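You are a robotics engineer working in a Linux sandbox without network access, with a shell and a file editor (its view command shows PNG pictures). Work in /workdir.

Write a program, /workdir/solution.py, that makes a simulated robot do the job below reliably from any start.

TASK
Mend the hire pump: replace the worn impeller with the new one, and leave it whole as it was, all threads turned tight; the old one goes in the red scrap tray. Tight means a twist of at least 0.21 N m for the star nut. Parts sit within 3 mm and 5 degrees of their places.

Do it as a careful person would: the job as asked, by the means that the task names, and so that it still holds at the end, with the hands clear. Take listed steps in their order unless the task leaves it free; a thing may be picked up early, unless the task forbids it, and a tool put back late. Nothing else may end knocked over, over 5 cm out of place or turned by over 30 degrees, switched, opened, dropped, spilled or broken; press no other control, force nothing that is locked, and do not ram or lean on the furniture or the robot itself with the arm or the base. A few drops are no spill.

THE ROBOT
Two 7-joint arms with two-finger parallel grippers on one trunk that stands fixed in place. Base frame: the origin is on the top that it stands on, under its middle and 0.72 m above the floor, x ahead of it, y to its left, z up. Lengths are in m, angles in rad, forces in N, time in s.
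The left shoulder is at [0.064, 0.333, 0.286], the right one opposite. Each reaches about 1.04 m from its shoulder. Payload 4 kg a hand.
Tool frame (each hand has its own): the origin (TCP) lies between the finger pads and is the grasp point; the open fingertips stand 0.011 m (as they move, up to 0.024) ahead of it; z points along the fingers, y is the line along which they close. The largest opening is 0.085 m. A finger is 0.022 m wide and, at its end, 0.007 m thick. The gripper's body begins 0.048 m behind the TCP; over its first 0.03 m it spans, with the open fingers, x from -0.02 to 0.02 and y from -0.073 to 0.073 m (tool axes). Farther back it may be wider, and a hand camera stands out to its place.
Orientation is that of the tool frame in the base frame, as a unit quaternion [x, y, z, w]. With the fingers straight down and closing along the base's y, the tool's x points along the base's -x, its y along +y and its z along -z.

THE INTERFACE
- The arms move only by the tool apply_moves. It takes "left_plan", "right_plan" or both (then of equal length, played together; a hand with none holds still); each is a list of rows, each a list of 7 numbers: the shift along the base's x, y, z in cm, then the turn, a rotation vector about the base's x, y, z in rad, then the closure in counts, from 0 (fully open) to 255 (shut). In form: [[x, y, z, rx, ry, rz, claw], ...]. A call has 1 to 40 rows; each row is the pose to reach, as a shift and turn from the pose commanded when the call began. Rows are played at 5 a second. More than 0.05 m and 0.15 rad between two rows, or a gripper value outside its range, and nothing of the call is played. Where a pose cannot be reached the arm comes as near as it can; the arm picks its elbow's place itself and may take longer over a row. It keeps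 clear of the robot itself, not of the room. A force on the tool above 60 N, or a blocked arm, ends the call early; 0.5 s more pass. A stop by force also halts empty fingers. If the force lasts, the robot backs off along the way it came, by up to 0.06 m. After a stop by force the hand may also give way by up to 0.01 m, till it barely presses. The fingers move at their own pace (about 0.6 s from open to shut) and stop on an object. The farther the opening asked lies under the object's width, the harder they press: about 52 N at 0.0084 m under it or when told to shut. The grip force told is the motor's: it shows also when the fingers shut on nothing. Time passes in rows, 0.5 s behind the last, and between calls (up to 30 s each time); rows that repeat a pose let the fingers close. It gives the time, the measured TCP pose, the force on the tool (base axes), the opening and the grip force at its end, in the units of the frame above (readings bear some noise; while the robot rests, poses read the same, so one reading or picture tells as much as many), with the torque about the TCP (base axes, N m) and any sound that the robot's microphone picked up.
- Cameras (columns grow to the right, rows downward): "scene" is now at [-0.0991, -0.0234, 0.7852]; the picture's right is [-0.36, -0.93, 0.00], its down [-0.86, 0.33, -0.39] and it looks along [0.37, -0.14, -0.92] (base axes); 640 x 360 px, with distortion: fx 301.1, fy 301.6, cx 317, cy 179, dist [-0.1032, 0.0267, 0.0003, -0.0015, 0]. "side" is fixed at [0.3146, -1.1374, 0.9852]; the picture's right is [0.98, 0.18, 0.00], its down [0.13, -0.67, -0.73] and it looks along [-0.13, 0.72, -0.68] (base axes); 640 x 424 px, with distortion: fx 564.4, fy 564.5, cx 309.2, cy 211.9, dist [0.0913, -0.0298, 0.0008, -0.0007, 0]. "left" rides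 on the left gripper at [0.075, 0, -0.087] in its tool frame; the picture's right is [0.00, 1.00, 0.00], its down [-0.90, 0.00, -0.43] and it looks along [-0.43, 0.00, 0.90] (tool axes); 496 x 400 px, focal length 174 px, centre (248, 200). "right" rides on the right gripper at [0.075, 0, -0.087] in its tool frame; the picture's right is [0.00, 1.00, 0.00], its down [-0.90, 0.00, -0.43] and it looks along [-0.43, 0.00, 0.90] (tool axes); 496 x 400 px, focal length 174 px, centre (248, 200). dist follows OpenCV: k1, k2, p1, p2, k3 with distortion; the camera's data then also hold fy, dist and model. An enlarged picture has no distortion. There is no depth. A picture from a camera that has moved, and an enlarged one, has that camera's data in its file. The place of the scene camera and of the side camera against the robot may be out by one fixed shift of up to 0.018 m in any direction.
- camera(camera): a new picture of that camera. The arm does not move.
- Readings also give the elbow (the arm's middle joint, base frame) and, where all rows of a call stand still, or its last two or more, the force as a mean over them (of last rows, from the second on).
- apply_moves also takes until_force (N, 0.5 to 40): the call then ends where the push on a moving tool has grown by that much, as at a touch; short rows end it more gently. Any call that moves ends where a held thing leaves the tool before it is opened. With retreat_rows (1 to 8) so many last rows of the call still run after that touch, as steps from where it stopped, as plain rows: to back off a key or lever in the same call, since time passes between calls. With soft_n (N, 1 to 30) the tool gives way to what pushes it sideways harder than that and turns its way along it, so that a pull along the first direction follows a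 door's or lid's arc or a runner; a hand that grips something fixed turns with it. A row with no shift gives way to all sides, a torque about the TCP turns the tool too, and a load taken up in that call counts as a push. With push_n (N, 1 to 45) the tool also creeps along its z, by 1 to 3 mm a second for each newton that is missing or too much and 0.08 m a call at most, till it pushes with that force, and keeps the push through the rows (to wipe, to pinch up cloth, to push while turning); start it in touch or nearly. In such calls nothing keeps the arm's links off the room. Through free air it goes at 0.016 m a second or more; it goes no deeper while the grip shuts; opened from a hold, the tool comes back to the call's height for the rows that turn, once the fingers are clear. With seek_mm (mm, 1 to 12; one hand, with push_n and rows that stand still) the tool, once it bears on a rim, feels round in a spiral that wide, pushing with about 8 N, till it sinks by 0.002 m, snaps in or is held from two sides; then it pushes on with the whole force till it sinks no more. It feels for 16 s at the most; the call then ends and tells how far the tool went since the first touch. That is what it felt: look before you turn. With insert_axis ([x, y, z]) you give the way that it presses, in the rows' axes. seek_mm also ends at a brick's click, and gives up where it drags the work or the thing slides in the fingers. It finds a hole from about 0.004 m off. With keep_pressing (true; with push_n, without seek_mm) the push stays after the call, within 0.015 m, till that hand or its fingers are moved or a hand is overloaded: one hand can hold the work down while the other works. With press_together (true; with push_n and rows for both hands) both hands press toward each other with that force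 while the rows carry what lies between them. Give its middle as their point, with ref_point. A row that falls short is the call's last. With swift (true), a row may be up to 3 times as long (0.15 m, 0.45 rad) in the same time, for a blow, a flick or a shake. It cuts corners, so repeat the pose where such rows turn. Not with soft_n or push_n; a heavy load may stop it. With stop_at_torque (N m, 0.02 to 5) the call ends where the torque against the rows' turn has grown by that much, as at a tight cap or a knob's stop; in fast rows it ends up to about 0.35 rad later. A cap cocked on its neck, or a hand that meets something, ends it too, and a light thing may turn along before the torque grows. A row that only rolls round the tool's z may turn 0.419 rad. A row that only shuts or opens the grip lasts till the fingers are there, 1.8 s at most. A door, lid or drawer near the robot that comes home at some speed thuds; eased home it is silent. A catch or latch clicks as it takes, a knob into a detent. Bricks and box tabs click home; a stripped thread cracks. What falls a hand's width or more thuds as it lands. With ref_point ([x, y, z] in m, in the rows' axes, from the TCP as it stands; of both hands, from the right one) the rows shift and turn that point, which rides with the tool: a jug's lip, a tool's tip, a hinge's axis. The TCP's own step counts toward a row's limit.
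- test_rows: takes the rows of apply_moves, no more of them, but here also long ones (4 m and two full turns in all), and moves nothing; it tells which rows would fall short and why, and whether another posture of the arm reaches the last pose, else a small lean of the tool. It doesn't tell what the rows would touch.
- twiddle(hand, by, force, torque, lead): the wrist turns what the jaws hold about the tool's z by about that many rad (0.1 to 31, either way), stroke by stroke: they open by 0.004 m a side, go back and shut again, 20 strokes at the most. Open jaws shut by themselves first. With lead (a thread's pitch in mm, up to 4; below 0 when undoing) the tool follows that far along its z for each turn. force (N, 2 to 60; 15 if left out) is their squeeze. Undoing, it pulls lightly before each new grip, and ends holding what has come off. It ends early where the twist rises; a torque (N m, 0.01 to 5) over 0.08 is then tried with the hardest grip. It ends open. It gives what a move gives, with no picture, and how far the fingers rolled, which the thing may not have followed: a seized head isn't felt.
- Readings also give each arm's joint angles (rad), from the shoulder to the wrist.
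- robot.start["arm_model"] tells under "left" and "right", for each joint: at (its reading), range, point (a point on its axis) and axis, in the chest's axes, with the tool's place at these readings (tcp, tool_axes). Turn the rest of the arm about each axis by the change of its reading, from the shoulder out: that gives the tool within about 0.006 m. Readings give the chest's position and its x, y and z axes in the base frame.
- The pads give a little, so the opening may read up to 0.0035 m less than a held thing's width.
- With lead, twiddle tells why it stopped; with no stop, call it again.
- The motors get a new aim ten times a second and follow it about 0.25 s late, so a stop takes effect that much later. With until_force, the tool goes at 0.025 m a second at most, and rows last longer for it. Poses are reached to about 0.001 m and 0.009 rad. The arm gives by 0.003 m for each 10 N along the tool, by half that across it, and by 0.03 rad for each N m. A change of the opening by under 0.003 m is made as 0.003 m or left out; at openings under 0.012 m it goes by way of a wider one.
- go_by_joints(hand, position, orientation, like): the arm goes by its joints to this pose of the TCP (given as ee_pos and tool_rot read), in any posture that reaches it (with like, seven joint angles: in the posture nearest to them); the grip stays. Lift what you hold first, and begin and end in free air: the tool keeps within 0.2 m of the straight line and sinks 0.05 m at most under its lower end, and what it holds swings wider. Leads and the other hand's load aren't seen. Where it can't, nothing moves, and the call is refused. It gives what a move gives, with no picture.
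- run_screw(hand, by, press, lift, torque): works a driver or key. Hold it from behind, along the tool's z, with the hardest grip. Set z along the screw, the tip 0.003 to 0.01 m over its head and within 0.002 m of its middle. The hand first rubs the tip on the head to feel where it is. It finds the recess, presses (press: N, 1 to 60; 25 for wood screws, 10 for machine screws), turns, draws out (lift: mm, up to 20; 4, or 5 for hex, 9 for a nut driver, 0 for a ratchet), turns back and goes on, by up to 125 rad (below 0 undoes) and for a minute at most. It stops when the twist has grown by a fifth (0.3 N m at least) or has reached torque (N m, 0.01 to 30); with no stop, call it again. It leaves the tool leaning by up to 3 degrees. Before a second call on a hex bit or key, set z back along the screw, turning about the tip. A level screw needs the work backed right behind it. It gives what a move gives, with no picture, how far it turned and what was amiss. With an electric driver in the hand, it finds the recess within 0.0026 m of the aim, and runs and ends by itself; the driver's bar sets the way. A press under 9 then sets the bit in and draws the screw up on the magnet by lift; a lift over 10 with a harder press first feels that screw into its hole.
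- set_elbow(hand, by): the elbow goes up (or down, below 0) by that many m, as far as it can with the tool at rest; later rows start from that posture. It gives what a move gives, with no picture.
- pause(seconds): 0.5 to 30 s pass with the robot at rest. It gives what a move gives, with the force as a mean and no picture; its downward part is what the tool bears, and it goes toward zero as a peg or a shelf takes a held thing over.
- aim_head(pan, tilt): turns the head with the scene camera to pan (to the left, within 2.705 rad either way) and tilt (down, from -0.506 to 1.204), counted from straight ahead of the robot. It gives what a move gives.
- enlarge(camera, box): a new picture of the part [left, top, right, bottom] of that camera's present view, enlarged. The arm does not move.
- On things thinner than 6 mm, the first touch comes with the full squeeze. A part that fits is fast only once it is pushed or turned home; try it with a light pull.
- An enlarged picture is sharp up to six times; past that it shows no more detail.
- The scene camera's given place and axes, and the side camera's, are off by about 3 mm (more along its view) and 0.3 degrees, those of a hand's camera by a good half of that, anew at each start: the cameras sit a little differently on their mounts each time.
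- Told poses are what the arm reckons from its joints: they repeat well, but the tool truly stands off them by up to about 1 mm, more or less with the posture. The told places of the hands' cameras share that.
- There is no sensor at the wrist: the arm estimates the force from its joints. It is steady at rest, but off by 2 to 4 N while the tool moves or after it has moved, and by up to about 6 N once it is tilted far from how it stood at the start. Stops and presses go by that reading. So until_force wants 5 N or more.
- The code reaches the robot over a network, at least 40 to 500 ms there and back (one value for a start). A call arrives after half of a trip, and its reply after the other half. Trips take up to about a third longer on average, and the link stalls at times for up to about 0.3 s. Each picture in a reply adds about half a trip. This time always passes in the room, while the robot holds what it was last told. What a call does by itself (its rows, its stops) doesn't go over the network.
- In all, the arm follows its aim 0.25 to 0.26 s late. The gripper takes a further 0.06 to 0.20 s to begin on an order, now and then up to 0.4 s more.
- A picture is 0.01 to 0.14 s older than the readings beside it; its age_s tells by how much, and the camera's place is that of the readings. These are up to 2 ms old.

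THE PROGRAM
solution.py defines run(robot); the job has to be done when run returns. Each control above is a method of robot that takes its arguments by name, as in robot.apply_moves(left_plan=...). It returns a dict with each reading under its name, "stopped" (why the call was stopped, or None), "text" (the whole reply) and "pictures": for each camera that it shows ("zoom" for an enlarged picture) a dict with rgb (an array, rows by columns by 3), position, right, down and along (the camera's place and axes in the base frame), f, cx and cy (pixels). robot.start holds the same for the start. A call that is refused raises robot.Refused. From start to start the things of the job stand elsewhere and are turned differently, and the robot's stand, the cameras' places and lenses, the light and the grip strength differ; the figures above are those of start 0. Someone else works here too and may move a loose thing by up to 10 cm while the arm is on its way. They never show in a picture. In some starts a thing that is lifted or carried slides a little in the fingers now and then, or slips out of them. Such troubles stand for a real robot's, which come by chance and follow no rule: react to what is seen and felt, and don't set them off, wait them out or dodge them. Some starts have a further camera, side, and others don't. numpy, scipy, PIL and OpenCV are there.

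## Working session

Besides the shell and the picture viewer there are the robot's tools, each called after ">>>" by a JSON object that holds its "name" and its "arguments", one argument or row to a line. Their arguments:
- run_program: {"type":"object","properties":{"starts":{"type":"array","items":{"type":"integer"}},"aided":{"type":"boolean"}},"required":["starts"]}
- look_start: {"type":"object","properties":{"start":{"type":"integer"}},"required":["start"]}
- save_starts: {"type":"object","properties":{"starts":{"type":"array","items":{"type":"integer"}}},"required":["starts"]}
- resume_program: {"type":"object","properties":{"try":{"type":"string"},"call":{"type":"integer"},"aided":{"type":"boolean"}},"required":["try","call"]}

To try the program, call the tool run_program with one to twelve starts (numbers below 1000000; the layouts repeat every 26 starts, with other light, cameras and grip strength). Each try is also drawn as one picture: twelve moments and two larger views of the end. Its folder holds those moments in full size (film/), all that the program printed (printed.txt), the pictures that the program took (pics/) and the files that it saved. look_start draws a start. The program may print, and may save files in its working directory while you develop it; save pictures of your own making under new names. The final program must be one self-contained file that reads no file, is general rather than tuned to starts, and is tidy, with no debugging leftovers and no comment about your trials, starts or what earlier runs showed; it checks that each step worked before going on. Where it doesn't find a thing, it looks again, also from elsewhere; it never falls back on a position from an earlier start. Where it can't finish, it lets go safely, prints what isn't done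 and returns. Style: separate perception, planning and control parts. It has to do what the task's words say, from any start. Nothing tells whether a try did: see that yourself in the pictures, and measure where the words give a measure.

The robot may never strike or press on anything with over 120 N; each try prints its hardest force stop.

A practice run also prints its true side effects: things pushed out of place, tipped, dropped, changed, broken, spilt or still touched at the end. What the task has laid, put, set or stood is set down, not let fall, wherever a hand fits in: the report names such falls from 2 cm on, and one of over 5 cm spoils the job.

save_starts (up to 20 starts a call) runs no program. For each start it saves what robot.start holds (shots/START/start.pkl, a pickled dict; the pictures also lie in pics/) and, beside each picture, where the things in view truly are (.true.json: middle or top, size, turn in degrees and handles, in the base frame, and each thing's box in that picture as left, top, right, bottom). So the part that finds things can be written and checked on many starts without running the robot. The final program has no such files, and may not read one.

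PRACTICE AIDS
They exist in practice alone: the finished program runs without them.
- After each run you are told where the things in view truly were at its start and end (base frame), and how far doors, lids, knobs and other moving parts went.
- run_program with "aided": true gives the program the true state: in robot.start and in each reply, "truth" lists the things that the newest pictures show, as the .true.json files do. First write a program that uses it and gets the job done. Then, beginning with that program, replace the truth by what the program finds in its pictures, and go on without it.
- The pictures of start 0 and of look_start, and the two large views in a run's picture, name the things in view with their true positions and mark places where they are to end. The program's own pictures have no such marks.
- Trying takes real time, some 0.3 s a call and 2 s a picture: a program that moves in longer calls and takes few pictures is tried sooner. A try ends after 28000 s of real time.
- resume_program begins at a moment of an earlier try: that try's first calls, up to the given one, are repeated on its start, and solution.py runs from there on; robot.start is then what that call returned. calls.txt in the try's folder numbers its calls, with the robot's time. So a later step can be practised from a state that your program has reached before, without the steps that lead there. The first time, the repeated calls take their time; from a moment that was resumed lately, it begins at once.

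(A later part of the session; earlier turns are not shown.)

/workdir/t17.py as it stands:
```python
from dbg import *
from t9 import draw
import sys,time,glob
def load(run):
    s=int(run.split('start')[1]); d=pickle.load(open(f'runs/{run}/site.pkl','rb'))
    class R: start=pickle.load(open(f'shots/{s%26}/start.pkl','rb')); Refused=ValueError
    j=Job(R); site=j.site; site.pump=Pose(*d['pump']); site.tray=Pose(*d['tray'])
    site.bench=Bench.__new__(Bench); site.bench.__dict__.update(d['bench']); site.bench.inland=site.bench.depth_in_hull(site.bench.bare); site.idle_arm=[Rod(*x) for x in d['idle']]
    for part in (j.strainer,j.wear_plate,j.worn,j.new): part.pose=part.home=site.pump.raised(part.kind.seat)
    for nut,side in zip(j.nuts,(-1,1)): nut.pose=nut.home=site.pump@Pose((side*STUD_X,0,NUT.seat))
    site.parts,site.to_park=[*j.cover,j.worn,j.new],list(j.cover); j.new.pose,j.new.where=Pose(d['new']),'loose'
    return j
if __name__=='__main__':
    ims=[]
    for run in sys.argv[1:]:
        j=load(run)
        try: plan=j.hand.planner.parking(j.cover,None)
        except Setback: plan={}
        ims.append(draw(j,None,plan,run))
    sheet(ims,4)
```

```bash
cd /workdir && cat src/d_control.py
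```

```text
# =================================================================== control

class Rig:
    """The robot, with its latest readings and the sounds heard."""

    def __init__(self, robot):
        self.robot, self.readings, self.sounds = robot, robot.start, ""

    def call(self, control, **arguments):
        try:
            reply = getattr(self.robot, control)(**arguments)
        except self.robot.Refused as refusal:
            raise Setback(f"{control} was refused: {refusal}") from refusal
        if "left_ee_pos" in reply:
            self.readings = reply
        self.sounds += " ".join(line for line in reply["text"].splitlines() if line.startswith("heard"))
        return reply

    def look(self, pan):
        self.call("aim_head", pan=float(np.clip(pan, -2.7, 2.7)), tilt=1.2)
        return View(self.call("camera", camera="scene")["pictures"]["scene"])


class Slip(Setback):
    """What was held has left the fingers."""


class Arm:
    """One arm with its gripper and camera. It keeps track of the pose last commanded, its aim."""

    def __init__(self, rig, name):
        self.rig, self.name = rig, name
        start = rig.readings
        base = start["arm_model"][name]["point"][0]
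        self.reach = Reach(np.add(start["chest position"], (base[0], base[1], 0)))
        self.aim, self.aim_is_sure = self.tool, True
        self.asked_opening, self.held_width = FULL_OPENING, 0.0
        self.mount = self.tool.inverse() @ camera_pose(start["pictures"][name])
        self.lens = View(start["pictures"][name])
        self.correction = np.zeros(6)

    def reading(self, what):
        return self.rig.readings[f"{self.name}_{what}"]

    @property
    def tool(self):
        return Pose(self.reading("ee_pos"), Rotation.from_quat(self.reading("tool_rot")).as_matrix())

    @property
    def opening(self):
        return self.reading("width")

    @property
    def links(self):
        joints = self.reach.shoulder, self.reading("elbow"), self.reach.wrist(self.tool), self.tool.p
        return [Rod(start, end, radius) for start, end, radius in zip(joints, joints[1:], (0.055, 0.055, 0.09))]

    def rows(self, poses):
        claw = int(round(255 * (1 - np.clip(self.asked_opening / FULL_OPENING, 0, 1))))
        rows, last = [], np.zeros(3)
        for pose in poses:
            vector = turn_vector(pose.R @ self.aim.R.T)
            last = min(vector, vector - 2 * np.pi * unit(vector), key=lambda way: np.linalg.norm(way - last))
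            rows.append([*map(float, 100 * (pose.p - self.aim.p)), *map(float, last), claw])
        return {f"{self.name}_plan": rows}

    def can_reach(self, poses):
        """Whether the arm itself says that it can go through these poses."""
        rows = self.reach.route([self.aim, *poses], 0.2, 0.7)[:40]
        with suppress(Setback):
            return "fall short" not in self.rig.call("test_rows", **self.rows(rows))["text"]
        return False

    def play(self, poses, **options):
        """Runs the tool through poses. Returns why it was stopped, or None."""
        poses, stopped = list(poses), None
        while poses and not stopped:
            batch, poses = poses[:40], poses[40:]
            stopped = self.rig.call("apply_moves", **self.rows(batch), **options)["stopped"]
            self.aim = batch[-1]
            if stopped or "push_n" in options:
                self.aim, self.aim_is_sure = self.tool, False
        if self.opening < self.held_width - 0.008:
            self.held_width = 0.0
            raise Slip("it slipped out of the fingers")
        return stopped

    def move(self, goal, stride=0.045):
        """Goes to a pose in free air, and brings the aim into line with where the tool is."""
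        stopped = self.play(self.reach.route([self.aim, goal], stride))
        miss = np.concatenate([self.tool.p - self.aim.p, turn_vector(self.tool.R @ self.aim.R.T)])
        off, turned = np.linalg.norm(miss.reshape(2, 3), axis=1)
        sure = self.aim_is_sure and off < 0.003 and turned < 0.02
        self.aim, self.aim_is_sure = self.aim.nudged(miss * (0.3 if sure else 1.0)), True
        if stopped or off > 0.008 or turned > 0.06:
            raise Setback(stopped or "the arm fell short")

    def probe(self, z, force, stride=0.003):
        """Goes straight up or down toward a height until the force grows by so much; returns whether it did."""
        start, was_sure = self.aim, self.aim_is_sure
        rises = np.linspace(0, z - start.p[2], int(abs(z - start.p[2]) / stride) + 2)[1:]
        touched = bool(self.play([start.raised(rise) for rise in rises], until_force=force))
        if touched:
            self.aim, self.aim_is_sure = start.raised(self.tool.p[2] - start.p[2]), was_sure
        return touched

    def seek(self, force, width):
        """Feels round under a downward push until the held part sinks."""
        self.play([self.aim] * 2, push_n=force, seek_mm=width, insert_axis=[0, 0, -1])

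    def roll(self, angle, rise=0.0, axis=None, **options):
        """Turns the tool about the vertical through itself or through a point; returns the angle turned."""
        start, step = self.aim, 0.4 if axis is None else 0.14
        axis = start.p if axis is None else axis
        shares = np.linspace(0, 1, int(abs(angle) / step) + 2)[1:]
        self.play([start.turned_about(axis, share * angle).raised(share * rise) for share in shares], **options)
        return self.reach.roll(self.aim) - self.reach.roll(start)

    @property
    def turned_over(self):
        """Whether the shoulder has flipped, which leaves its joints near their ends."""
        first, _, third = self.reading("joint angles")[:3]
        return max(abs(first + self.reach.swing(self.reach.wrist(self.tool))), abs(third)) > 2.0

    def turn_back(self):
        """Brings the arm into its plain posture, with the tool ending where it is."""
        tool = self.tool
        like = [-self.reach.swing(self.reach.wrist(tool)), 0.0, 0.0, 1.5, 0.0, 1.7, -self.reach.roll(tool)]
        self.rig.call("go_by_joints", hand=self.name, position=tool.p.tolist(),
                      orientation=Rotation.from_matrix(tool.R).as_quat().tolist(), like=list(map(float, like)))
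        self.aim, self.aim_is_sure = self.tool, False

    def open(self, opening):
        self.asked_opening, self.held_width = opening, 0.0
        self.play([self.aim])

    def grip(self, width):
        """Shuts the fingers on something of this width."""
        self.open(0.0)
        if abs(self.opening - width + 0.001) > 0.005:
            raise Slip("the fingers did not close on it")
        self.held_width = self.opening

    def look(self, points=None):
        """A picture of the hand's camera, enlarged round some points if they are given."""
        if points is None:
            picture = self.rig.call("camera", camera=self.name)["pictures"][self.name]
        else:
            self.lens.camera = self.tool @ self.mount
            size = np.array(self.lens.rgb.shape[1::-1])
            pixels = self.lens.project(points)
            half = size / 2 * np.clip(((np.ptp(pixels, axis=0) + 45) / size).max(), 1 / 5, 1)
            middle = np.clip((pixels.min(0) + pixels.max(0)) / 2, half, size - half)
            box = [int(round(edge)) for edge in (*(middle - half), *(middle + half))]
            picture = self.rig.call("enlarge", camera=self.name, box=box)["pictures"]["zoom"]
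        return View(picture, camera_pose(picture) @ self.mount.inverse(), self.opening, self.correction)


class Hand:
    """What one arm does with the pump's parts. Each skill checks its own outcome and raises a Setback if it failed."""
    PITCH, THREAD = 0.001, 0.006

    def __init__(self, arm, site):
        self.arm, self.site, self.planner = arm, site, Planner(site, arm.reach)
        self.part = self.grip = None  # the part in the fingers, and the tool's pose in that part's frame

    # ---- getting about

    def way(self, goal, spheres, before=(), but=(), load=None):
        """A free way to a pose that the arm bears out, from here or on from the end of another way."""
        for corners in islice(self.planner.paths([self.arm.aim, *before][-1], goal, spheres, but, load), 12):
            if self.arm.can_reach([*before, *corners]):
                return [*before, *corners]
        raise NoWay("there is no free way for the hand")

    def spheres(self, opening=0.0):
        return hand_spheres(max(self.arm.opening, opening), *((self.part.kind, self.grip) if self.part else ()))

    def travel(self, goal, opening=None):
        corners = self.way(goal, self.spheres(opening or 0.0), load=self.part)
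        if opening is not None:
            self.arm.asked_opening = opening
        for corner in corners:
            self.arm.move(corner, 0.03 if self.part else 0.045)

    def rest(self):
        """Goes up and out to the arm's own side."""
        swing = 1.35 * self.arm.reach.side
        self.travel(tool_pose(self.arm.reach.perch(swing), swing))

    def untwist(self):
        """If the arm's shoulder has turned over, goes up to where it can be turned back in free air, and does so."""
        arm = self.arm
        if arm.turned_over:
            perch = arm.reach.carried(arm.aim, arm.reach.perch(arm.reach.swing(arm.aim.p)))
            with suppress(Setback):
                for corner in next(self.planner.paths(arm.aim, perch, self.spheres()), ()):
                    arm.move(corner, 0.03)
            with suppress(Setback):
                if arm.tool.p[2] > perch.p[2] - 0.05:
                    arm.turn_back()

    # ---- looking

    def look_from(self, place, roll=0.0):
        self.travel(self.planner.viewpoint(place, roll), FULL_OPENING)
        return self.arm.look()

    def views_from(self, places):
        """A view from each of those places that the hand can get to, with the camera to either side in turn."""
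        for index, place in enumerate(places):
            with suppress(NoWay):
                yield self.look_from(place, (-1) ** index)

    def sight(self, part, shift=0.012):
        """Whether a part shows close to where it should be. Takes down its pose, or that it is lost."""
        view = self.arm.look(part.pose.apply(part.kind.shape.points))
        self.site.note(part, measure(part.kind, [view], part.pose, (shift, shift, 0), np.pi if part.kind is NUT else 0.3))
        return part.where != "lost"

    def examine(self, part, place):
        """Whether a part lies at a place, any way up, as seen from several sides. Takes down its pose."""
        views = []
        surroundings = place + (part.kind.shape.radius + 0.015) * np.vstack([np.eye(3), -np.eye(3)])
        for tool in islice(self.planner.lookouts(part, place, self.arm.mount.p), 7):
            with suppress(NoWay):
                self.travel(tool, FULL_OPENING)
                view = self.arm.look(surroundings)
                if view.mask(part.kind.colour).mean() > 0.01:
                    views.append(view)
            if len(views) == 3:
                break
        self.site.note(part, measure_loose(part.kind, views, place) if len(views) > 1 else None)
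        return part.where != "lost"

    def leads(self, part):
        """Places where a lost part may be: its seat if it was there, then patches of its colour, the nearest first."""
        last, pump, middle = part.pose.levelled(0).p, self.site.pump.p, part.kind.middle * UP
        if apart(part.pose, part.home) < 0.02:
            yield part.home.p + middle
        for view in self.views_from([last + 0.3 * UP] * 2 + self.planner.tour()):
            places = (patches(part.kind, view, view.tool.levelled(0).p + middle, 1.2 * view.tool.p[2])
                      + patches(part.kind, view, pump + HOUSING_TOP * UP + middle, 0.1))
            places = [place for place in places if self.site.could_be(part, place)]
            yield from sorted(places, key=lambda place: np.linalg.norm((place - last)[:2]))[:3]

    def find(self, part):
        """Searches for a part if it is lost."""
        examined = []
        for place in self.leads(part) if part.where == "lost" else ():
            if all(np.linalg.norm(place - other) > 0.025 for other in examined):
                examined.append(place)
                if self.examine(part, place) or len(examined) == 8:
                    break
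        if part.where == "lost":
            raise Setback(f"the {part.kind.name} is nowhere to be seen")

    # ---- taking and putting

    def choose(self, part, targets):
        """The best pick for which there is a way there and on: the part's pose, the grip and the target."""
        kind = part.kind
        for source, grip, target in self.planner.picks(part, targets)[:8]:
            with suppress(NoWay):
                way = self.way((source @ grip).raised(HOVER), self.spheres(kind.grip_width + 0.022))
                way += [source @ grip, kind.freed(source) @ grip]
                way = self.way(kind.freed(target) @ grip, hand_spheres(kind.grip_width, kind, grip), way, [part])
                if self.arm.can_reach(way + [target @ grip]):
                    return source, grip, target
        raise NoWay(f"the {kind.name} cannot be taken where it has to go")

    def take(self, part, targets):
        """Grips a part so that it can go to one of the targets, and lifts it. Returns that target."""
        for _ in range(4):
            self.find(part)
            self.untwist()
            source, grip, target = self.choose(part, targets)
            self.travel((source @ grip).raised(HOVER), part.kind.grip_width + 0.022)
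            if part.where == "pump" or self.sight(part) and apart(source, part.pose) < 0.01:
                break
        else:
            raise Setback(f"the {part.kind.name} does not stay where it was seen")
        source = part.pose if part.kind.has_ears else Pose(part.pose.p, source.R)
        self.arm.move((source @ grip).raised(0.03))
        if self.arm.probe((source @ grip).p[2], 10, 0.005):
            raise Setback(f"the fingers met something over the {part.kind.name}")
        self.close_on(part, source)
        self.lift()
        return target

    def close_on(self, part, pose):
        self.part, part.pose = part, pose
        self.arm.grip(part.kind.grip_width)
        self.grip = pose.inverse() @ self.arm.aim

    @property
    def held_pose(self):
        return self.arm.tool @ self.grip.inverse()

    def lift(self):
        """Draws the held part slowly up until it is free."""
        self.part.where, pose = "hand", self.held_pose
        self.arm.move(self.arm.aim.raised(self.part.kind.freed(pose).p[2] - pose.p[2]), 0.003)

    def bring_over(self, target):
        """Carries the part to just over a pose, and lines it up with that pose as it is seen to lie in the fingers."""
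        kind = self.part.kind
        self.travel(kind.freed(target) @ self.grip)
        view = self.arm.look(self.held_pose.apply(kind.shape.points))
        pose = measure_held(kind, view, self.grip)
        if pose is not None:
            self.grip = pose.inverse() @ view.tool
            self.arm.move(kind.freed(target) @ self.grip)

    def settle(self, target):
        """Lowers the part until it bears; returns whether it has come down to the target."""
        for force in (6, 8):
            self.arm.probe((target @ self.grip).p[2] - 0.006, force)
            if self.held_pose.p[2] - target.p[2] < 0.0045:
                return True
        return False

    def release(self, pose, where):
        self.part.pose, self.part.where = pose, where
        opening, self.part = self.part.kind.grip_width + 0.014, None
        self.arm.open(opening)
        self.arm.move(self.arm.aim.raised(HOVER), 0.015)

    def put_down(self, target):
        part = self.part
        self.bring_over(target)
        if not self.settle(target) and (part.kind is not NUT or self.held_pose.p[2] - target.p[2] > 0.012):
            part.shunned.append(target)
            raise Setback("something is in the way")
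        self.release(target, "loose")
        if not self.sight(part):
            raise Setback(f"the {part.kind.name} is not where it was put")

    def park(self, part):
        """Puts a part on the bench, leaving room for those that are to follow. It is taken first unless it is held."""
        for _ in range(10):
            spot = self.planner.parking([part] + [other for other in self.site.to_park if other is not part], self.grip)[part]
            with suppress(NoWay):
                return self.put_down(self.planner.best_hold(part, self.grip, [spot])[0] if self.part else self.take(part, [spot]))
            part.shunned.append(spot)
        raise NoWay(f"there is no way to a free spot for the {part.kind.name}")

    def recover(self, setback):
        """Brings the hand back to free air and empty, with what it holds put down on the bench."""
        part = self.part
        if part and isinstance(setback, Slip):
            part.pose, part.where = self.held_pose if part.where == "hand" else part.pose, "lost"
        if part and part.where == "hand":
            if self.held_pose.p[2] < part.kind.entry + 0.008:
                self.lift()
            self.untwist()
            if part.pose.p[2] < HOUSING_TOP / 2 and part.pose not in part.shunned[-1:]:
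                with suppress(NoWay):
                    return self.put_down(part.pose)
            return self.park(part)
        self.part = None
        self.arm.open(min(self.arm.opening + 0.014, FULL_OPENING))
        self.arm.move(self.arm.aim.raised(np.clip(0.25 - self.arm.aim.p[2], 0, HOVER)), 0.015)

    # ---- fitting

    def insert(self, target):
        """Lowers the held part over its studs or shaft until it rests at the target."""
        for _ in range(3):
            self.bring_over(target)
            if not self.settle(target):
                self.arm.seek(8, 4)
            if self.held_pose.p[2] - target.p[2] < 0.0045 and apart(self.held_pose, target) < 0.005:
                return
            self.lift()
        raise Setback(f"the {self.part.kind.name} does not go on")

    def fit(self, part):
        """Takes a loose part to its place in the pump, and looks that it lies there."""
        target = self.take(part, [part.home])
        self.insert(target)
        self.release(target, "pump")
        if not self.sight(part, 0.008) or part.where != "pump":
            raise Setback(f"the {part.kind.name} does not sit in its place")

    def press_home(self, part):
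        """Presses on a part's middle with shut fingers until it snaps in."""
        arm, upright = self.arm, grips(part.kind)[0]
        top = part.home.raised(part.kind.shape.height + 0.024 - part.kind.grip_height)
        tool = self.planner.best_hold(part, upright, [top])[0] @ upright
        self.travel(tool.raised(0.03))
        arm.open(0.0)
        arm.probe(tool.p[2] - 0.006, 8)
        start = arm.aim
        while "snap" not in arm.rig.sounds and arm.reading("force")[2] < 50 and start.p[2] - arm.aim.p[2] < 0.035:
            if arm.play([arm.aim.raised(-0.002)]):
                break
        arm.play([start])
        arm.move(start.raised(0.03))
        if "snap" not in arm.rig.sounds:
            raise Setback(f"the {part.kind.name} did not snap home")

    # ---- the star nuts

    def free_stroke(self, nut):
        """The headings between which the hand can turn a nut, in the order that undoes it."""
        place = nut.home.p + NUT.grip_height * UP
        for margin in (0.015, 0.03, 0.045):
            ends = self.planner.stroke(place, margin)
            tools = [tool_pose(place, direction) for direction in np.linspace(*ends, 5)]
            with suppress(NoWay):
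                if self.arm.can_reach(self.way(tools[0].raised(HOVER), hand_spheres(0.044), but=[nut]) + tools):
                    return ends
        raise NoWay("the arm cannot turn the nut")

    def regrip(self, nut, direction):
        """Takes a new hold on a nut that sits on its stud."""
        tool = tool_pose((*nut.home.p[:2], nut.pose.p[2] + NUT.grip_height), direction)
        if self.part is nut:
            self.arm.open(0.044)
            self.arm.roll(self.arm.reach.roll(tool) - self.arm.reach.roll(self.arm.aim))
            self.arm.move(tool)
        else:
            self.travel(tool.raised(HOVER), 0.044)
            self.arm.move(tool.raised(0.025))
            if self.arm.probe(tool.p[2], 10, 0.005):
                raise Setback("the fingers met something over the nut")
        self.close_on(nut, Pose.level(*nut.home.p[:2], nut.pose.p[2], direction - np.pi / 2))

    def wind(self, nut, direction, **options):
        """Turns the gripped nut until the hand has a heading, following the thread."""
        angle = wrap(direction - self.arm.reach.swing(nut.home.p)) - self.arm.reach.roll(self.arm.aim)
        rise = np.clip(nut.pose.p[2] + self.PITCH * angle / (2 * np.pi), NUT.seat, NUT.seat + self.THREAD) - nut.pose.p[2]
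        turned = self.arm.roll(angle, rise, **options)
        nut.pose = nut.pose.raised(rise * turned / angle)
        return abs(turned)

    def comes_off(self):
        """Pulls lightly on the gripped nut; if it stays, the hand goes back."""
        start = self.arm.aim
        self.arm.probe(start.p[2] + 0.006, 8, 0.001)
        if self.arm.tool.p[2] - start.p[2] > 0.004:
            return True
        self.arm.play([start])
        return False

    def unscrew(self, nut):
        """Undoes a nut and lifts it off its stud."""
        first, last = self.free_stroke(nut)
        turned = 0.0
        while turned < 12 * 2 * np.pi:
            self.regrip(nut, first)
            turned += self.wind(nut, last)
            if nut.pose.p[2] > NUT.seat + self.THREAD / 2 and self.comes_off():
                return self.lift()
        raise Setback("the nut does not come off")

    def start_nut(self, nut):
        """Takes a loose nut, sets it on its stud and turns it until the thread holds it."""
        last, first = self.free_stroke(nut)
        self.take(nut, [nut.home])
        target = Pose.level(*nut.home.p[:2], NUT.seat + self.THREAD, first - np.pi / 2)
        for _ in range(3):
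            self.insert(target)
            nut.pose = target
            self.wind(nut, last, axis=nut.home.p)
            if not self.comes_off():
                nut.where = "pump"
                return
            self.lift()
        raise Setback("the nut does not catch its thread")

    def nip(self, nut, first, last):
        """Turns the gripped nut on in small steps; returns whether it has become tight.

        The wrist reads a twist only roughly, so the nut counts as tight when that reading is far above the
        0.21 N m asked, or when its lobes have twice forced the fingers apart, which takes twice as much.
        """
        idle, narrowest, lobes = self.arm.reading("moment")[2], self.arm.opening, 0
        for direction in np.arange(first, last, -0.09)[1:]:
            self.wind(nut, direction)
            narrowest = min(narrowest, self.arm.opening)
            if self.arm.opening - narrowest > 0.0006:
                narrowest, lobes = self.arm.opening, lobes + 1
            if lobes == 2 or self.arm.reading("moment")[2] - idle > 0.9:
                return True
        return False

    def tighten(self, nut):
        """Runs a nut down its stud, briskly until it nears its seat, and nips it tight."""
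        last, first = self.free_stroke(nut)
        seated = False
        for _ in range(int(9 * 2 * np.pi / (first - last))):
            self.regrip(nut, first)
            if not seated and nut.pose.p[2] > NUT.seat + self.PITCH * (first - last) / (2 * np.pi):
                seated = self.wind(nut, last, stop_at_torque=0.4) < first - last - 0.1 and nut.pose.p[2] < NUT.seat + self.PITCH
            elif self.nip(nut, first, last):
                return self.release(nut.home, "pump")
        self.unscrew(nut)
        raise Setback("the nut does not run down and get tight")
```

```bash
cd /workdir && cat src/e_job.py src/x_dev.py src/x_resume.py src/x_t.py
```

```text
# =================================================================== the job

class Job:
    """The repair, step by step. Each step begins with an empty hand and can be tried again after a setback."""
    ATTEMPTS = 8

    def __init__(self, robot):
        self.rig = Rig(robot)
        arms = [Arm(self.rig, name) for name in ("left", "right")]
        self.site = Site([arm.reach.shoulder for arm in arms])
        self.worker, self.helper = (Hand(arm, self.site) for arm in arms)
        self.hand, self.site.idle_arm = self.worker, self.helper.arm.links
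        self.nuts = [Part(NUT, Pose(), Pose(), "pump") for _ in range(2)]
        self.strainer, self.wear_plate, self.worn = (Part(kind, Pose(), Pose(), "pump")
                                                     for kind in (STRAINER, WEAR_PLATE, WORN_IMPELLER))
        self.new = Part(NEW_IMPELLER, Pose(), Pose(), "lost")
        self.cover = [*self.nuts, self.strainer, self.wear_plate]
        self.first_views = [View(robot.start["pictures"][name]) for name in ("scene", "left", "right")]

    def steps(self):
        return [("find the pump", self.find_pump), ("survey the bench", self.survey),
                *[(f"take off the {part.kind.name}", partial(self.strip, part)) for part in self.cover],
                ("put the worn impeller in the scrap tray", self.scrap),
                ("fit the new impeller", partial(self.fit, self.new)),
                ("press the new impeller home", lambda: self.hand.press_home(self.new)),
                *[(f"refit the {part.kind.name}", partial(self.fit, part)) for part in (self.wear_plate, self.strainer)],
                *[("screw a star nut tight", partial(self.screw_on, nut)) for nut in self.nuts],
                ("take the hand away", self.withdraw)]

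    def run(self):
        steps = self.steps()
        for index, (name, step) in enumerate(steps):
            if not self.attempt(name, step):
                self.give_up()
                print("Not done:", "; ".join(name for name, _ in steps[index:]))
                return
        print("The pump has its new impeller and is whole and tight; the worn one lies in the scrap tray.")

    def attempt(self, name, step):
        setback = None
        for _ in range(self.ATTEMPTS):
            try:
                if setback:
                    self.hand.recover(setback)
                self.hand.untwist()
                step()
                return True
            except Setback as error:
                setback = error
                print(f"Setback in trying to {name}: {error}")
        return False

    def give_up(self):
        """Lets go of what the hand holds, without letting it fall, and takes the hand away."""
        self.attempt("let go", lambda: self.hand.recover(None))
        self.attempt("take the hand away", self.withdraw)

    def use(self, hand):
        """Changes hands; the one that was at work goes to rest."""
        if hand is not self.hand:
            self.hand.rest()
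            self.hand, self.site.idle_arm = hand, self.hand.arm.links

    # ---- getting to know the site

    def find_pump(self):
        """Takes both arms out of the way, finds the pump from the head, and chooses the arm that can work on it."""
        self.use(self.helper)
        self.use(self.worker)
        views = chain(self.first_views[:1], map(self.rig.look, (0, -1, 1)))
        self.site.pump = pump = next(filter(None, map(find_pump, views)), None)
        if pump is None:
            raise Setback("the pump is not to be seen")
        studs = pump.apply([(-STUD_X, 0, 0), (STUD_X, 0, 0)])
        self.worker, self.helper = sorted((self.worker, self.helper), key=lambda hand: hand.arm.reach.strain(studs))
        self.use(self.worker)

    def survey(self):
        """Maps the bench, measures the pump and calibrates the hand's camera on it."""
        site, hand, arm = self.site, self.hand, self.hand.arm
        pan = np.arctan2(site.pump.p[1], site.pump.p[0] + 0.1)
        far = [self.rig.look(pan + side) for side in (0, -1.2, 1.2)]
        others = [self.helper.arm.look()] + self.first_views
        near = list(hand.views_from(hand.planner.tour()))
        site.bench = Bench(far + near + others, site.blocks(), site.pump)
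        close = []
        for roll, z in ((-2.1, 0.27), (-0.7, 0.25), (0.7, 0.27), (2.1, 0.25)):
            direction = arm.reach.swing(site.pump.p) + roll
            hand.travel(hand.planner.clear_above(tool_pose(site.pump.p + z * UP, direction) @ Pose((-0.03, 0, 0))))
            near.append(arm.look())
            close.append(arm.look(site.pump.apply(circle(0.1, 0.15))))
        far.append(self.rig.look(1.35 * arm.reach.side))
        measured = calibrate(close, site.pump)
        if measured is None:
            raise Setback("the close views do not bear the pump out")
        shift = measured[0].p - fit(PUMP_LID, far[:1], site.pump, (0.008, 0.008, 0))[0].p
        site.pump, arm.correction = facing_outlet(measured[0], near), measured[1]
        for view in far + self.first_views[:1]:
            view.correct(np.array([*shift @ view.told.R, 0, 0, 0]))
        for view in near:
            view.correct(arm.correction)
        self.place_parts(far[:1] + near)
        site.bench = Bench(far + near + others, site.blocks(), site.pump)

    def place_parts(self, views):
        site = self.site
        for part in (self.strainer, self.wear_plate, self.worn, self.new):
            part.pose = part.home = site.pump.raised(part.kind.seat)
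        for nut, side in zip(self.nuts, (-1, 1)):
            nut.pose = nut.home = site.pump @ Pose((side * STUD_X, 0, NUT.seat))
        site.parts, site.to_park = [*self.cover, self.worn, self.new], list(self.cover)
        site.tray = find_tray(views, site.pump.p, 0.5)
        if site.tray is None:
            raise Setback("the scrap tray is not to be seen")
        site.note(self.new, next((pose for view in views for pose in locate(NEW_IMPELLER, view, site.pump.p, 0.6)), None))
        self.hand.find(self.new)

    # ---- taking the pump apart

    def strip(self, part):
        """Takes a part of the cover off the pump and parks it on the bench."""
        self.hand.find(part)
        if part.where == "pump" and part.kind is NUT:
            self.hand.unscrew(part)
        if part.pose.p[2] > HOUSING_TOP / 2:
            self.hand.park(part)
        self.site.to_park.remove(part)

    def take_with_either_hand(self, part, choices):
        """Takes a part, with the working hand if it can, for the first choice of targets that serves. Returns the target."""
        for hand, targets in product((self.worker, self.helper), filter(None, choices)):
            self.use(hand)
            with suppress(NoWay):
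                return hand.take(part, targets)
        raise NoWay(f"neither hand can move the {part.kind.name}")

    def tray_spots(self):
        return [self.site.tray @ Pose((x, 0, TRAY_FLOOR)) for x in (0, -0.018, 0.018)]

    def look_for_tray(self):
        self.site.tray = find_tray([self.hand.arm.look()], self.site.tray.p, 0.15) or self.site.tray

    def scrap(self):
        target = self.take_with_either_hand(self.worn, [self.tray_spots()])
        self.hand.travel(target.raised(0.1) @ self.hand.grip)
        self.look_for_tray()
        self.hand.put_down(self.hand.planner.best_hold(self.worn, self.hand.grip, self.tray_spots())[0])
        self.hand.travel(self.hand.planner.viewpoint(self.worn.pose.p + 0.2 * UP))
        self.look_for_tray()
        if np.any(abs(self.site.tray.inverse().apply(self.worn.pose.p)[:2]) > np.subtract(TRAY_HALF, 0.03)):
            raise Setback("the worn impeller is not in the tray")

    # ---- putting it together

    def fetch(self, part):
        """Sees to it that the working hand can take a part to the pump, by moving it or setting it upright if need be."""
        for _ in range(5):
            self.use(self.worker)
            self.hand.find(part)
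            with suppress(NoWay):
                if part.where == "pump" or self.hand.choose(part, [part.home]):
                    return
            rests = [rest for rest in NUT_RESTS if rest.tilt < part.pose.tilt + 0.3] if part.kind is NUT else [Pose()]
            part.shunned.append(part.pose)
            target = self.take_with_either_hand(part, [self.hand.planner.handy_spots(part, rest) for rest in rests])
            self.hand.put_down(target)
        raise Setback(f"the {part.kind.name} cannot be brought to hand")

    def fit(self, part):
        self.fetch(part)
        if part.where != "pump":
            self.hand.fit(part)

    def screw_on(self, nut):
        self.fetch(nut)
        if nut.where != "pump":
            self.hand.start_nut(nut)
        self.hand.tighten(nut)

    def withdraw(self):
        self.hand.look_from(self.site.pump.p + 0.36 * UP)


def run(robot):
    Job(robot).run()
import pickle, time, traceback
_LOG=[None]; _S={'n':0,'T':{},'t0':time.time(),'job':None,'k':0,'ims':[]}
def log(*a):
    if _LOG[0] is None: _LOG[0]=open('log.txt','w')
    print(*a,file=_LOG[0],flush=True)
def _f(a,n=1): return '['+' '.join('%.*f'%(n,x) for x in a)+']'
def _ps(p): return 'None' if p is None else '(%.1f %.1f %.1f y%.1f t%.1f)'%(*(p.p*1000),np.degrees(p.yaw),np.degrees(p.tilt))
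_call=Rig.call
def _logged(self,c,**k):
    _S['n']+=1
    r=_call(self,c,**k)
    opt={a:b for a,b in k.items() if not a.endswith('_plan')}
    if 'left_ee_pos' in r and c!='aim_head':
        h=k.get('hand') or ('right' if 'right_plan' in k else 'left'); rows=k.get(h+'_plan',[[0]*7])
        T=Pose(r[h+'_ee_pos'],Rotation.from_quat(r[h+'_tool_rot']).as_matrix())
        extra=[l[:150] for l in r['text'].split('\n') if not l.startswith(('left_','right_','chest','head','clock','left joints','right joints','stopped'))]
        log('#%d'%_S['n'],h[0],'t%.0f'%r['clock'],c if c!='apply_moves' else '%dr'%len(rows),_f(np.array(rows[-1][:3])*10),'%.2f'%rows[-1][5],rows[-1][6],opt or '','->',_f(T.p*1000),'h%.1f'%np.degrees(wrap(heading(T))),'l%.1f'%np.degrees(np.arccos(min(1,-T.R[2,2]))),'F',_f(r[h+'_force']),'M',_f(r[h+'_moment'],2),'w%.1f'%(r[h+'_width']*1000),'q',_f(r[h+'_joint angles']),(r['stopped'] or '').replace('stopped in ','')[:75],extra or '')
    else: log('#%d'%_S['n'],c,r['text'][:200] if c=='test_rows' else k.get('box',''))
    if r.get('pictures') and 'truth' in r:
        _S['truth']=r['truth']
        for t in r['truth']:
            if t['name'] in('scrap',): continue
            key=(t['name'],tuple(t.get('centre',t.get('top'))),t.get('yaw'),t.get('tilt'))
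            if key not in _S['T']: _S['T'][key]=1; log('      T',*key,t.get('foot_top_z'))
    return r
Rig.call=_logged
def _overlay(view,shape,pose,text):
    k=2; im=cv2.resize(view.rgb,None,fx=k,fy=k,interpolation=cv2.INTER_CUBIC)
    keep=shape.visible_from(pose.inverse().apply(view.camera.p))&view.shows(pose.apply(shape.points))
    for u in view.project(pose.apply(shape.points[keep])): cv2.circle(im,tuple(int(x) for x in np.rint(((u+0.5)*k-0.5)*16)),18,(0,255,0),-1,cv2.LINE_AA,4)
    im=cv2.resize(im,(496,400),interpolation=cv2.INTER_AREA); cv2.putText(im,text,(4,16),0,0.5,(255,0,255),1)
    cv2.imwrite('fit_%03d_%d.jpg'%(_S['n'],_S['k']),im[:,:,::-1]); _S['k']+=1
_fit=fit
def fit(*a,**k):
    r=_fit(*a,**k); _S['fit']=r; return r
_measure=measure; _REC=[]
def _slim(v):
    v=copy(v); v.__dict__.pop('hues',None); v.__dict__.pop('tone',None); return {k:((x.p,x.R) if isinstance(x,Pose) else x) for k,x in v.__dict__.items()}
def _col(kind,views,pose): return max(min(v.share(kind.colour,pose.apply(circle(s*kind.disc[0],kind.disc[1])),of_seen=True) for s in(.55,.8)) for v in views)
_loose=measure_loose
def measure_loose(kind,views,near):
    t0=time.time(); r=_loose(kind,views,near)
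    log('      LOOSE',kind.name,len(views),_ps(r),'%.1fs'%(time.time()-t0))
    for v in views: _overlay(v,kind.shape,r or Pose(near),'loose '+_ps(r))
    pickle.dump((kind.name,[_slim(v) for v in views],near,_S.get('truth')),open('l_%03d.pkl'%_S['n'],'wb'))
    return r
_tray=find_tray
def find_tray(views,near,reach):
    r=_tray(views,near,reach); log('      TRAY',_ps(r)); return r
def measure(kind,views,guess,*a,**k):
    r=_measure(kind,views,guess,*a,**k); pose,sup=_S['fit']
    col=_col(kind,views,pose)
    if views[0].focal[0]>180 and views[0].distortion is None or not guess.p.any():
        text='%s %s d%s sup %.2f col %.2f %s'%('held' if not guess.p.any() else 'seen',kind.name,_ps(Pose(pose.p-guess.p,pose.R@guess.R.T)),sup,col,'ok' if r else 'FAIL')
        log('      M',text); _overlay(views[0],kind.shape,pose,text.replace(kind.name,''))
        pickle.dump((kind.name,_slim(views[0]),(guess.p,guess.R),a,k,_S.get('truth')),open('m_%03d.pkl'%_S['n'],'wb'))
    else: log('      L',kind.name,_ps(pose),'sup %.2f col %.2f'%(sup,col),'ok' if r else '')
    return r
def _trace(cls,name,after=None):
    fn=getattr(cls,name)
    def w(self,*a,**k):
        log('  >',name,*[x.kind.name if isinstance(x,Part) else _ps(x) if isinstance(x,Pose) else x if isinstance(x,(str,float,Exception)) else '' for x in a])
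        r=fn(self,*a,**k)
        if after: log('  <',name,after(self,r,*a))
        return r
    setattr(cls,name,w)
for n in('take','put_down','insert','press_home','unscrew','start_nut','tighten','recover','release','park','rest'): _trace(Hand,n)
_trace(Job,'fetch'); _trace(Arm,'turn_back'); _trace(Hand,'nip',lambda s,r,*a:r)
_trace(Hand,'bring_over',lambda s,r,t:_ps(s.held_pose)); _trace(Hand,'sight',lambda s,r,p,*a:(_ps(p.pose),p.where)); _trace(Hand,'examine',lambda s,r,p,pl:(_f(pl*1000),_ps(p.pose),p.where)); _trace(Hand,'settle',lambda s,r,t:'%.1f'%((s.held_pose.p[2]-t.p[2])*1000)); _trace(Hand,'choose',lambda s,r,*a:(_ps(r[0]),'lean %.2f'%lean_of(r[0]@r[1]),_ps(r[2])))
_trace(Job,'survey',lambda s,r:(_ps(s.site.pump),_f(s.hand.arm.correction*1000),_ps(s.site.tray),_ps(s.new.pose)))
_attempt=Job.attempt
def _att(self,name,step):
    log('=====',name,'real %.0f'%(time.time()-_S['t0'])); _S['marks']=_S.get('marks',[])+[_S['n']]
    r=_attempt(self,name,step)
    if name.startswith('survey') and r:
        b=self.site.bench; pickle.dump(dict(bench=b.__dict__,pump=(self.site.pump.p,self.site.pump.R),tray=(self.site.tray.p,self.site.tray.R),new=self.new.pose.p,idle=[(x.start,x.end,x.radius) for x in self.site.idle_arm],arm=self.hand.arm.name,corr=self.hand.arm.correction),open('site.pkl','wb'))
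    return r and name!=STOP_AFTER
Job.attempt=_att
_print=print
def print(*a,**k):
    if 'file' in k: return _print(*a,**k)
    log('!!!!!',*a); _print('#%d'%_S['n'],' '.join(map(str,a)).replace('Setback in trying to ','')[:130])
STOP_AFTER=None
def run(robot):
    job=Job(robot)
    try: job.run()
    except Exception: log(traceback.format_exc()); _print(traceback.format_exc()[-500:])
    _print('clock %.0f real %.0f'%(job.rig.readings['clock'],time.time()-_S['t0']))
def _resumed(robot,run_name):
    s=int(run_name.split('start')[1]); d=pickle.load(open(f'/workdir/runs/{run_name}/site.pkl','rb'))
    class R: start=pickle.load(open(f'/workdir/shots/{s%26}/start.pkl','rb')); Refused=robot.Refused
    j=Job(R); j.rig.robot=robot; site=j.site; site.pump=Pose(*d['pump']); site.tray=Pose(*d['tray'])
    j.rig.call('pause',seconds=0.5)
    for h in (j.worker,j.helper): h.arm.aim=h.arm.tool; h.arm.asked_opening=h.arm.opening
    j.hand.arm.correction=d['corr']
    site.bench=Bench.__new__(Bench); site.bench.__dict__.update(d['bench']); site.idle_arm=[Rod(*x) for x in d['idle']]
    for part in (j.strainer,j.wear_plate,j.worn,j.new): part.pose=part.home=site.pump.raised(part.kind.seat)
    for nut,side in zip(j.nuts,(-1,1)): nut.pose=nut.home=site.pump@Pose((side*STUD_X,0,NUT.seat))
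    site.parts,site.to_park=[*j.cover,j.worn,j.new],list(j.cover); j.new.pose,j.new.where=Pose(d['new']),'loose'
    return j
def run(robot):
    j=Job(robot); rng=np.random.default_rng(int(robot.start['left_ee_pos'][0]*1e4))
    try:
        for name,step in j.steps()[:4]: j.attempt(name,step)
        j.site.to_park=[]
        for nut,tilts in zip(j.nuts,([1,2],[1])):
            j.ATTEMPTS=2
            for k in tilts:
                def tip():
                    j.hand.find(nut)
                    if abs(nut.pose.tilt-NUT_RESTS[k].tilt)<0.5: return
                    spots=j.hand.planner.handy_spots(nut,NUT_RESTS[1 if k==1 else 0]); rng.shuffle(spots)
                    if k==2: spots=[Pose.level(*s.p,a)@NUT_RESTS[2] for s in spots[:100] for a in (0,)]
                    j.hand.put_down(j.hand.take(nut,spots[:100]))
                j.attempt('lay nut %d'%k,tip)
            print('LAID',_ps(nut.pose)); nut.where='lost'; nut.pose=Pose(nut.pose.p+(*rng.normal(0,0.05,2),0.1))
            j.ATTEMPTS=5
            print('screwed',j.attempt('screw',partial(j.screw_on,nut)))
    except Exception: log(traceback.format_exc()); _print(traceback.format_exc()[-500:])
```

```bash
cd /workdir && ls runs | tail -15; grep -n "!!!!!\|=====" runs/026_start10/log.txt | cut -c1-160 | head -40; cat lg.py
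```

```text
024_start25
024_start7
024_start8
025_start11
025_start13
025_start23
025_start3
025_start4
025_start9
026_start10
026_start11
026_start14
026_start23
026_start4
026_start5
1:===== find the pump real 0
8:===== survey the bench real 10
64:===== take off the star nut real 65
159:===== take off the star nut real 230
304:===== lay nut 1 real 402
345:===== lay nut 2 real 432
348:!!!!! Setback in trying to lay nut 2: the star nut cannot be taken where it has to go
354:!!!!! Setback in trying to lay nut 2: the star nut cannot be taken where it has to go
355:!!!!! LAID (163.5 -502.7 15.0 y149.6 t90.0)
356:===== screw real 434
582:!!!!! screwed True
583:===== lay nut 1 real 691
622:!!!!! LAID (267.5 243.4 15.0 y1.5 t90.0)
623:===== screw real 713
731:!!!!! Setback in trying to screw: there is no free way for the hand
800:!!!!! Setback in trying to screw: the star nut is not where it was put
959:!!!!! Setback in trying to screw: there is no free way for the hand
1230:!!!!! Setback in trying to screw: the star nut cannot be brought to hand
1486:!!!!! Setback in trying to screw: the star nut cannot be brought to hand
1487:!!!!! screwed False
import sys,re
d,a,b=sys.argv[1],int(sys.argv[2]),int(sys.argv[3]); mode=sys.argv[4] if len(sys.argv)>4 else ''
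n=0
for l in open(f'/workdir/runs/{d}/log.txt'):
    m=re.match(r'#(\d+) ',l)
    if m: n=int(m.group(1))
    if not a<=n<=b: continue
    if 'q' not in mode: l=re.sub(r' q \[[^]]*\]','',l)
    if 'm' not in mode: l=re.sub(r' M \[\S+ \S+ (\S+)\]',r' Mz\1',l)
    l=re.sub(r"row (\d+) \((left|right) hand\): ",r'STOP\1 ',l).replace("{'until_force': ","{uf").replace('the force on the tool changed by as much as was asked','force')
    if 's' in mode and m and 'STOP' not in l and 'heard' not in l and 'short' not in l and 'reach,' not in l: continue
    if 'S' in mode and m: continue
    print(l.rstrip()[:230])
```

```bash
cd /workdir && cat dry.py; cat t21.py
```

```text
"""offline dry run of the planning with a teleporting arm"""
import sys,time,glob,os
os.environ['OMP_NUM_THREADS']=os.environ['OPENBLAS_NUM_THREADS']='1'
from t17 import *
import builtins
A=core.Arm; H=core.Hand
A.tool=property(lambda s:s.__dict__.get('_t') or Pose(s.reading('ee_pos'),Rotation.from_quat(s.reading('tool_rot')).as_matrix()))
A.opening=property(lambda s:s.held_width or s.asked_opening)
A.turned_over=False
A.can_reach=lambda s,p:True
def play(s,poses,**k): poses=list(poses); s._t=s.aim=poses[-1]; s.dist=getattr(s,'dist',0)+len(poses)
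A.play=play
def probe(s,z,f,stride=0):
    s._t=s.aim=Pose((*s.aim.p[:2],z+(0.006 if f in(6,8) and stride==0 else 0)),s.aim.R); return False
A.probe=probe
def grip(s,w): s.asked_opening=0; s.held_width=w
A.grip=grip; A.look=lambda s,p=None:None
def links(s):
    sh=s.reach.shoulder; w=s.reach.wrist(s.tool); return [Rod(sh,sh+(0,0,.42),.055),Rod(sh+(0,0,.42),w,.055),Rod(w,s.tool.p,.09)]
A.links=property(links)
core.measure_held=lambda *a:None; core.find_tray=lambda *a:None
def sight(s,p,sh=0): s.site.note(p,p.pose); return True
H.sight=sight; H.nip=lambda *a:True; H.comes_off=lambda s:s.part.where=='pump' and s.part in s.site.to_park
_rd=A.reading
A.reading=lambda s,w:[0,0,60] if w=='force' else _rd(s,w)
def prep(run):
    j=load(run); j.rig.sounds='snap'; b=j.site.bench
    ex=np.min([k.gap(b.points) for k in pump_blocks(j.site.pump)],0)<0.02
    if (b.taken[ex]).any():
        b.taken[ex]=False; b.clearance=(ndimage.distance_transform_edt(~b.taken)-0.5)*b.CELL; b.heights=ndimage.maximum_filter((b.taken*np.arange(b.taken.shape[2])*.01).max(-1),7)
    r=j.helper.arm.reach; j.helper.arm._t=j.helper.arm.aim=tool_pose(r.perch(-1.35),-1.35)
    j.hand.arm._t=j.hand.arm.aim=j.hand.planner.viewpoint(j.site.pump.p+0.3*UP); return j
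def whole(run):
    j=prep(run); out=[]; t0=time.time(); core.print=lambda *a:out.append(' '.join(a)[21:]); j.ATTEMPTS=3
    for name,step in j.steps()[2:]:
        if not j.attempt(name,step): out.append('FAILED '+name); break
    return run,round(time.time()-t0),j.worker.arm.dist,getattr(j.helper.arm,'dist',0),out
def sites():
    R={}
    for f in sorted(glob.glob('runs/0*/site.pkl')): R[int(f.split('start')[1].split('/')[0])%26]=f.split('/')[1]
    return [R[k] for k in sorted(R)]
if __name__=='__main__':
    from multiprocessing import Pool
    for r in Pool(os.cpu_count()).imap(whole,sys.argv[1:] or sites()): print(*r)
"""can a fallen nut be seen and brought back? random places round the pump"""
from dry import *
def one(run):
    rng=np.random.default_rng(1); res=[]
    j=prep(run); site=j.site; core.print=lambda *a:None
    for name,step in j.steps()[2:6]: j.attempt(name,step)
    keep=[(p,p.pose,p.where) for p in site.parts]; nut=j.nuts[0]; st=j.hand.planner.viewpoint(site.pump.p+0.3*UP)
    late=[(p,p.home,'pump') for p in (j.strainer,j.wear_plate,j.new)]+[(j.worn,j.tray_spots()[0],'loose')]
    while len(res)<N:
        for p,a,b in keep+late: p.pose,p.where,p.shunned=a,b,[]
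        q=site.pump.p+np.array([*rng.normal(0,0.16,2),0])
        if site.room(q[None],[nut])[0]<0.012: continue
        rest=NUT_RESTS[1 if rng.random()<0.7 else 2]
        site.note(nut,Pose.level(*q,rng.uniform(0,6.3))@rest)
        j.use(j.worker); h=j.hand; h.part=None; h.arm.held_width=0; h.arm._t=h.arm.aim=st
        place=nut.pose.apply([0,0,NUT.middle]); seen=0
        for t in islice(h.planner.lookouts(nut,place,h.arm.mount.p),3):
            ray=t.apply(h.arm.mount.p)-place
            seen+=not (site.distance(place+np.linspace(0.1,0.9,40)[:,None]*ray,[nut])<0.0).any()
        n=[0]; pd=H.put_down
        def cnt(s,t): n[0]+=1; return pd(s,t)
        H.put_down=cnt
        try: j.fetch(nut); ok=1
        except Setback as e: ok=0
        H.put_down=pd
        res.append((q[0],q[1],rest.tilt>2,seen,ok,n[0]))
    res=np.array(res,float); print(run,'seen>=2 %.2f ok %.2f both %.2f'%((res[:,3]>=2).mean(),res[:,4].mean(),((res[:,3]>=2)*res[:,4]).mean()),'steps',np.bincount(res[:,5].astype(int)),flush=True)
    c=site.pump.p; K=5; px=lambda q:(int(225-(q[1]-c[1])*100*K),int(225-(q[0]-c[0])*100*K))
    yy,xx=np.mgrid[:450,:450]; P=np.stack([c[0]+(225-yy)/K/100,c[1]+(225-xx)/K/100,0*xx],-1)
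    im=np.zeros((450,450,3),np.uint8); im[site.room(P,[nut])>0]=(200,170,130)
    for x,y,inv,seen,ok,n in res:
        cv2.circle(im,px((x,y)),7,(0,160,0) if ok else (255,0,0),-1 if seen>=2 else 2)
        if inv: cv2.circle(im,px((x,y)),2,(255,255,255),-1)
    return im
N=40
if __name__=='__main__':
    from multiprocessing import Pool
    sheet(Pool(2).map(one,sys.argv[1:]),4)
```

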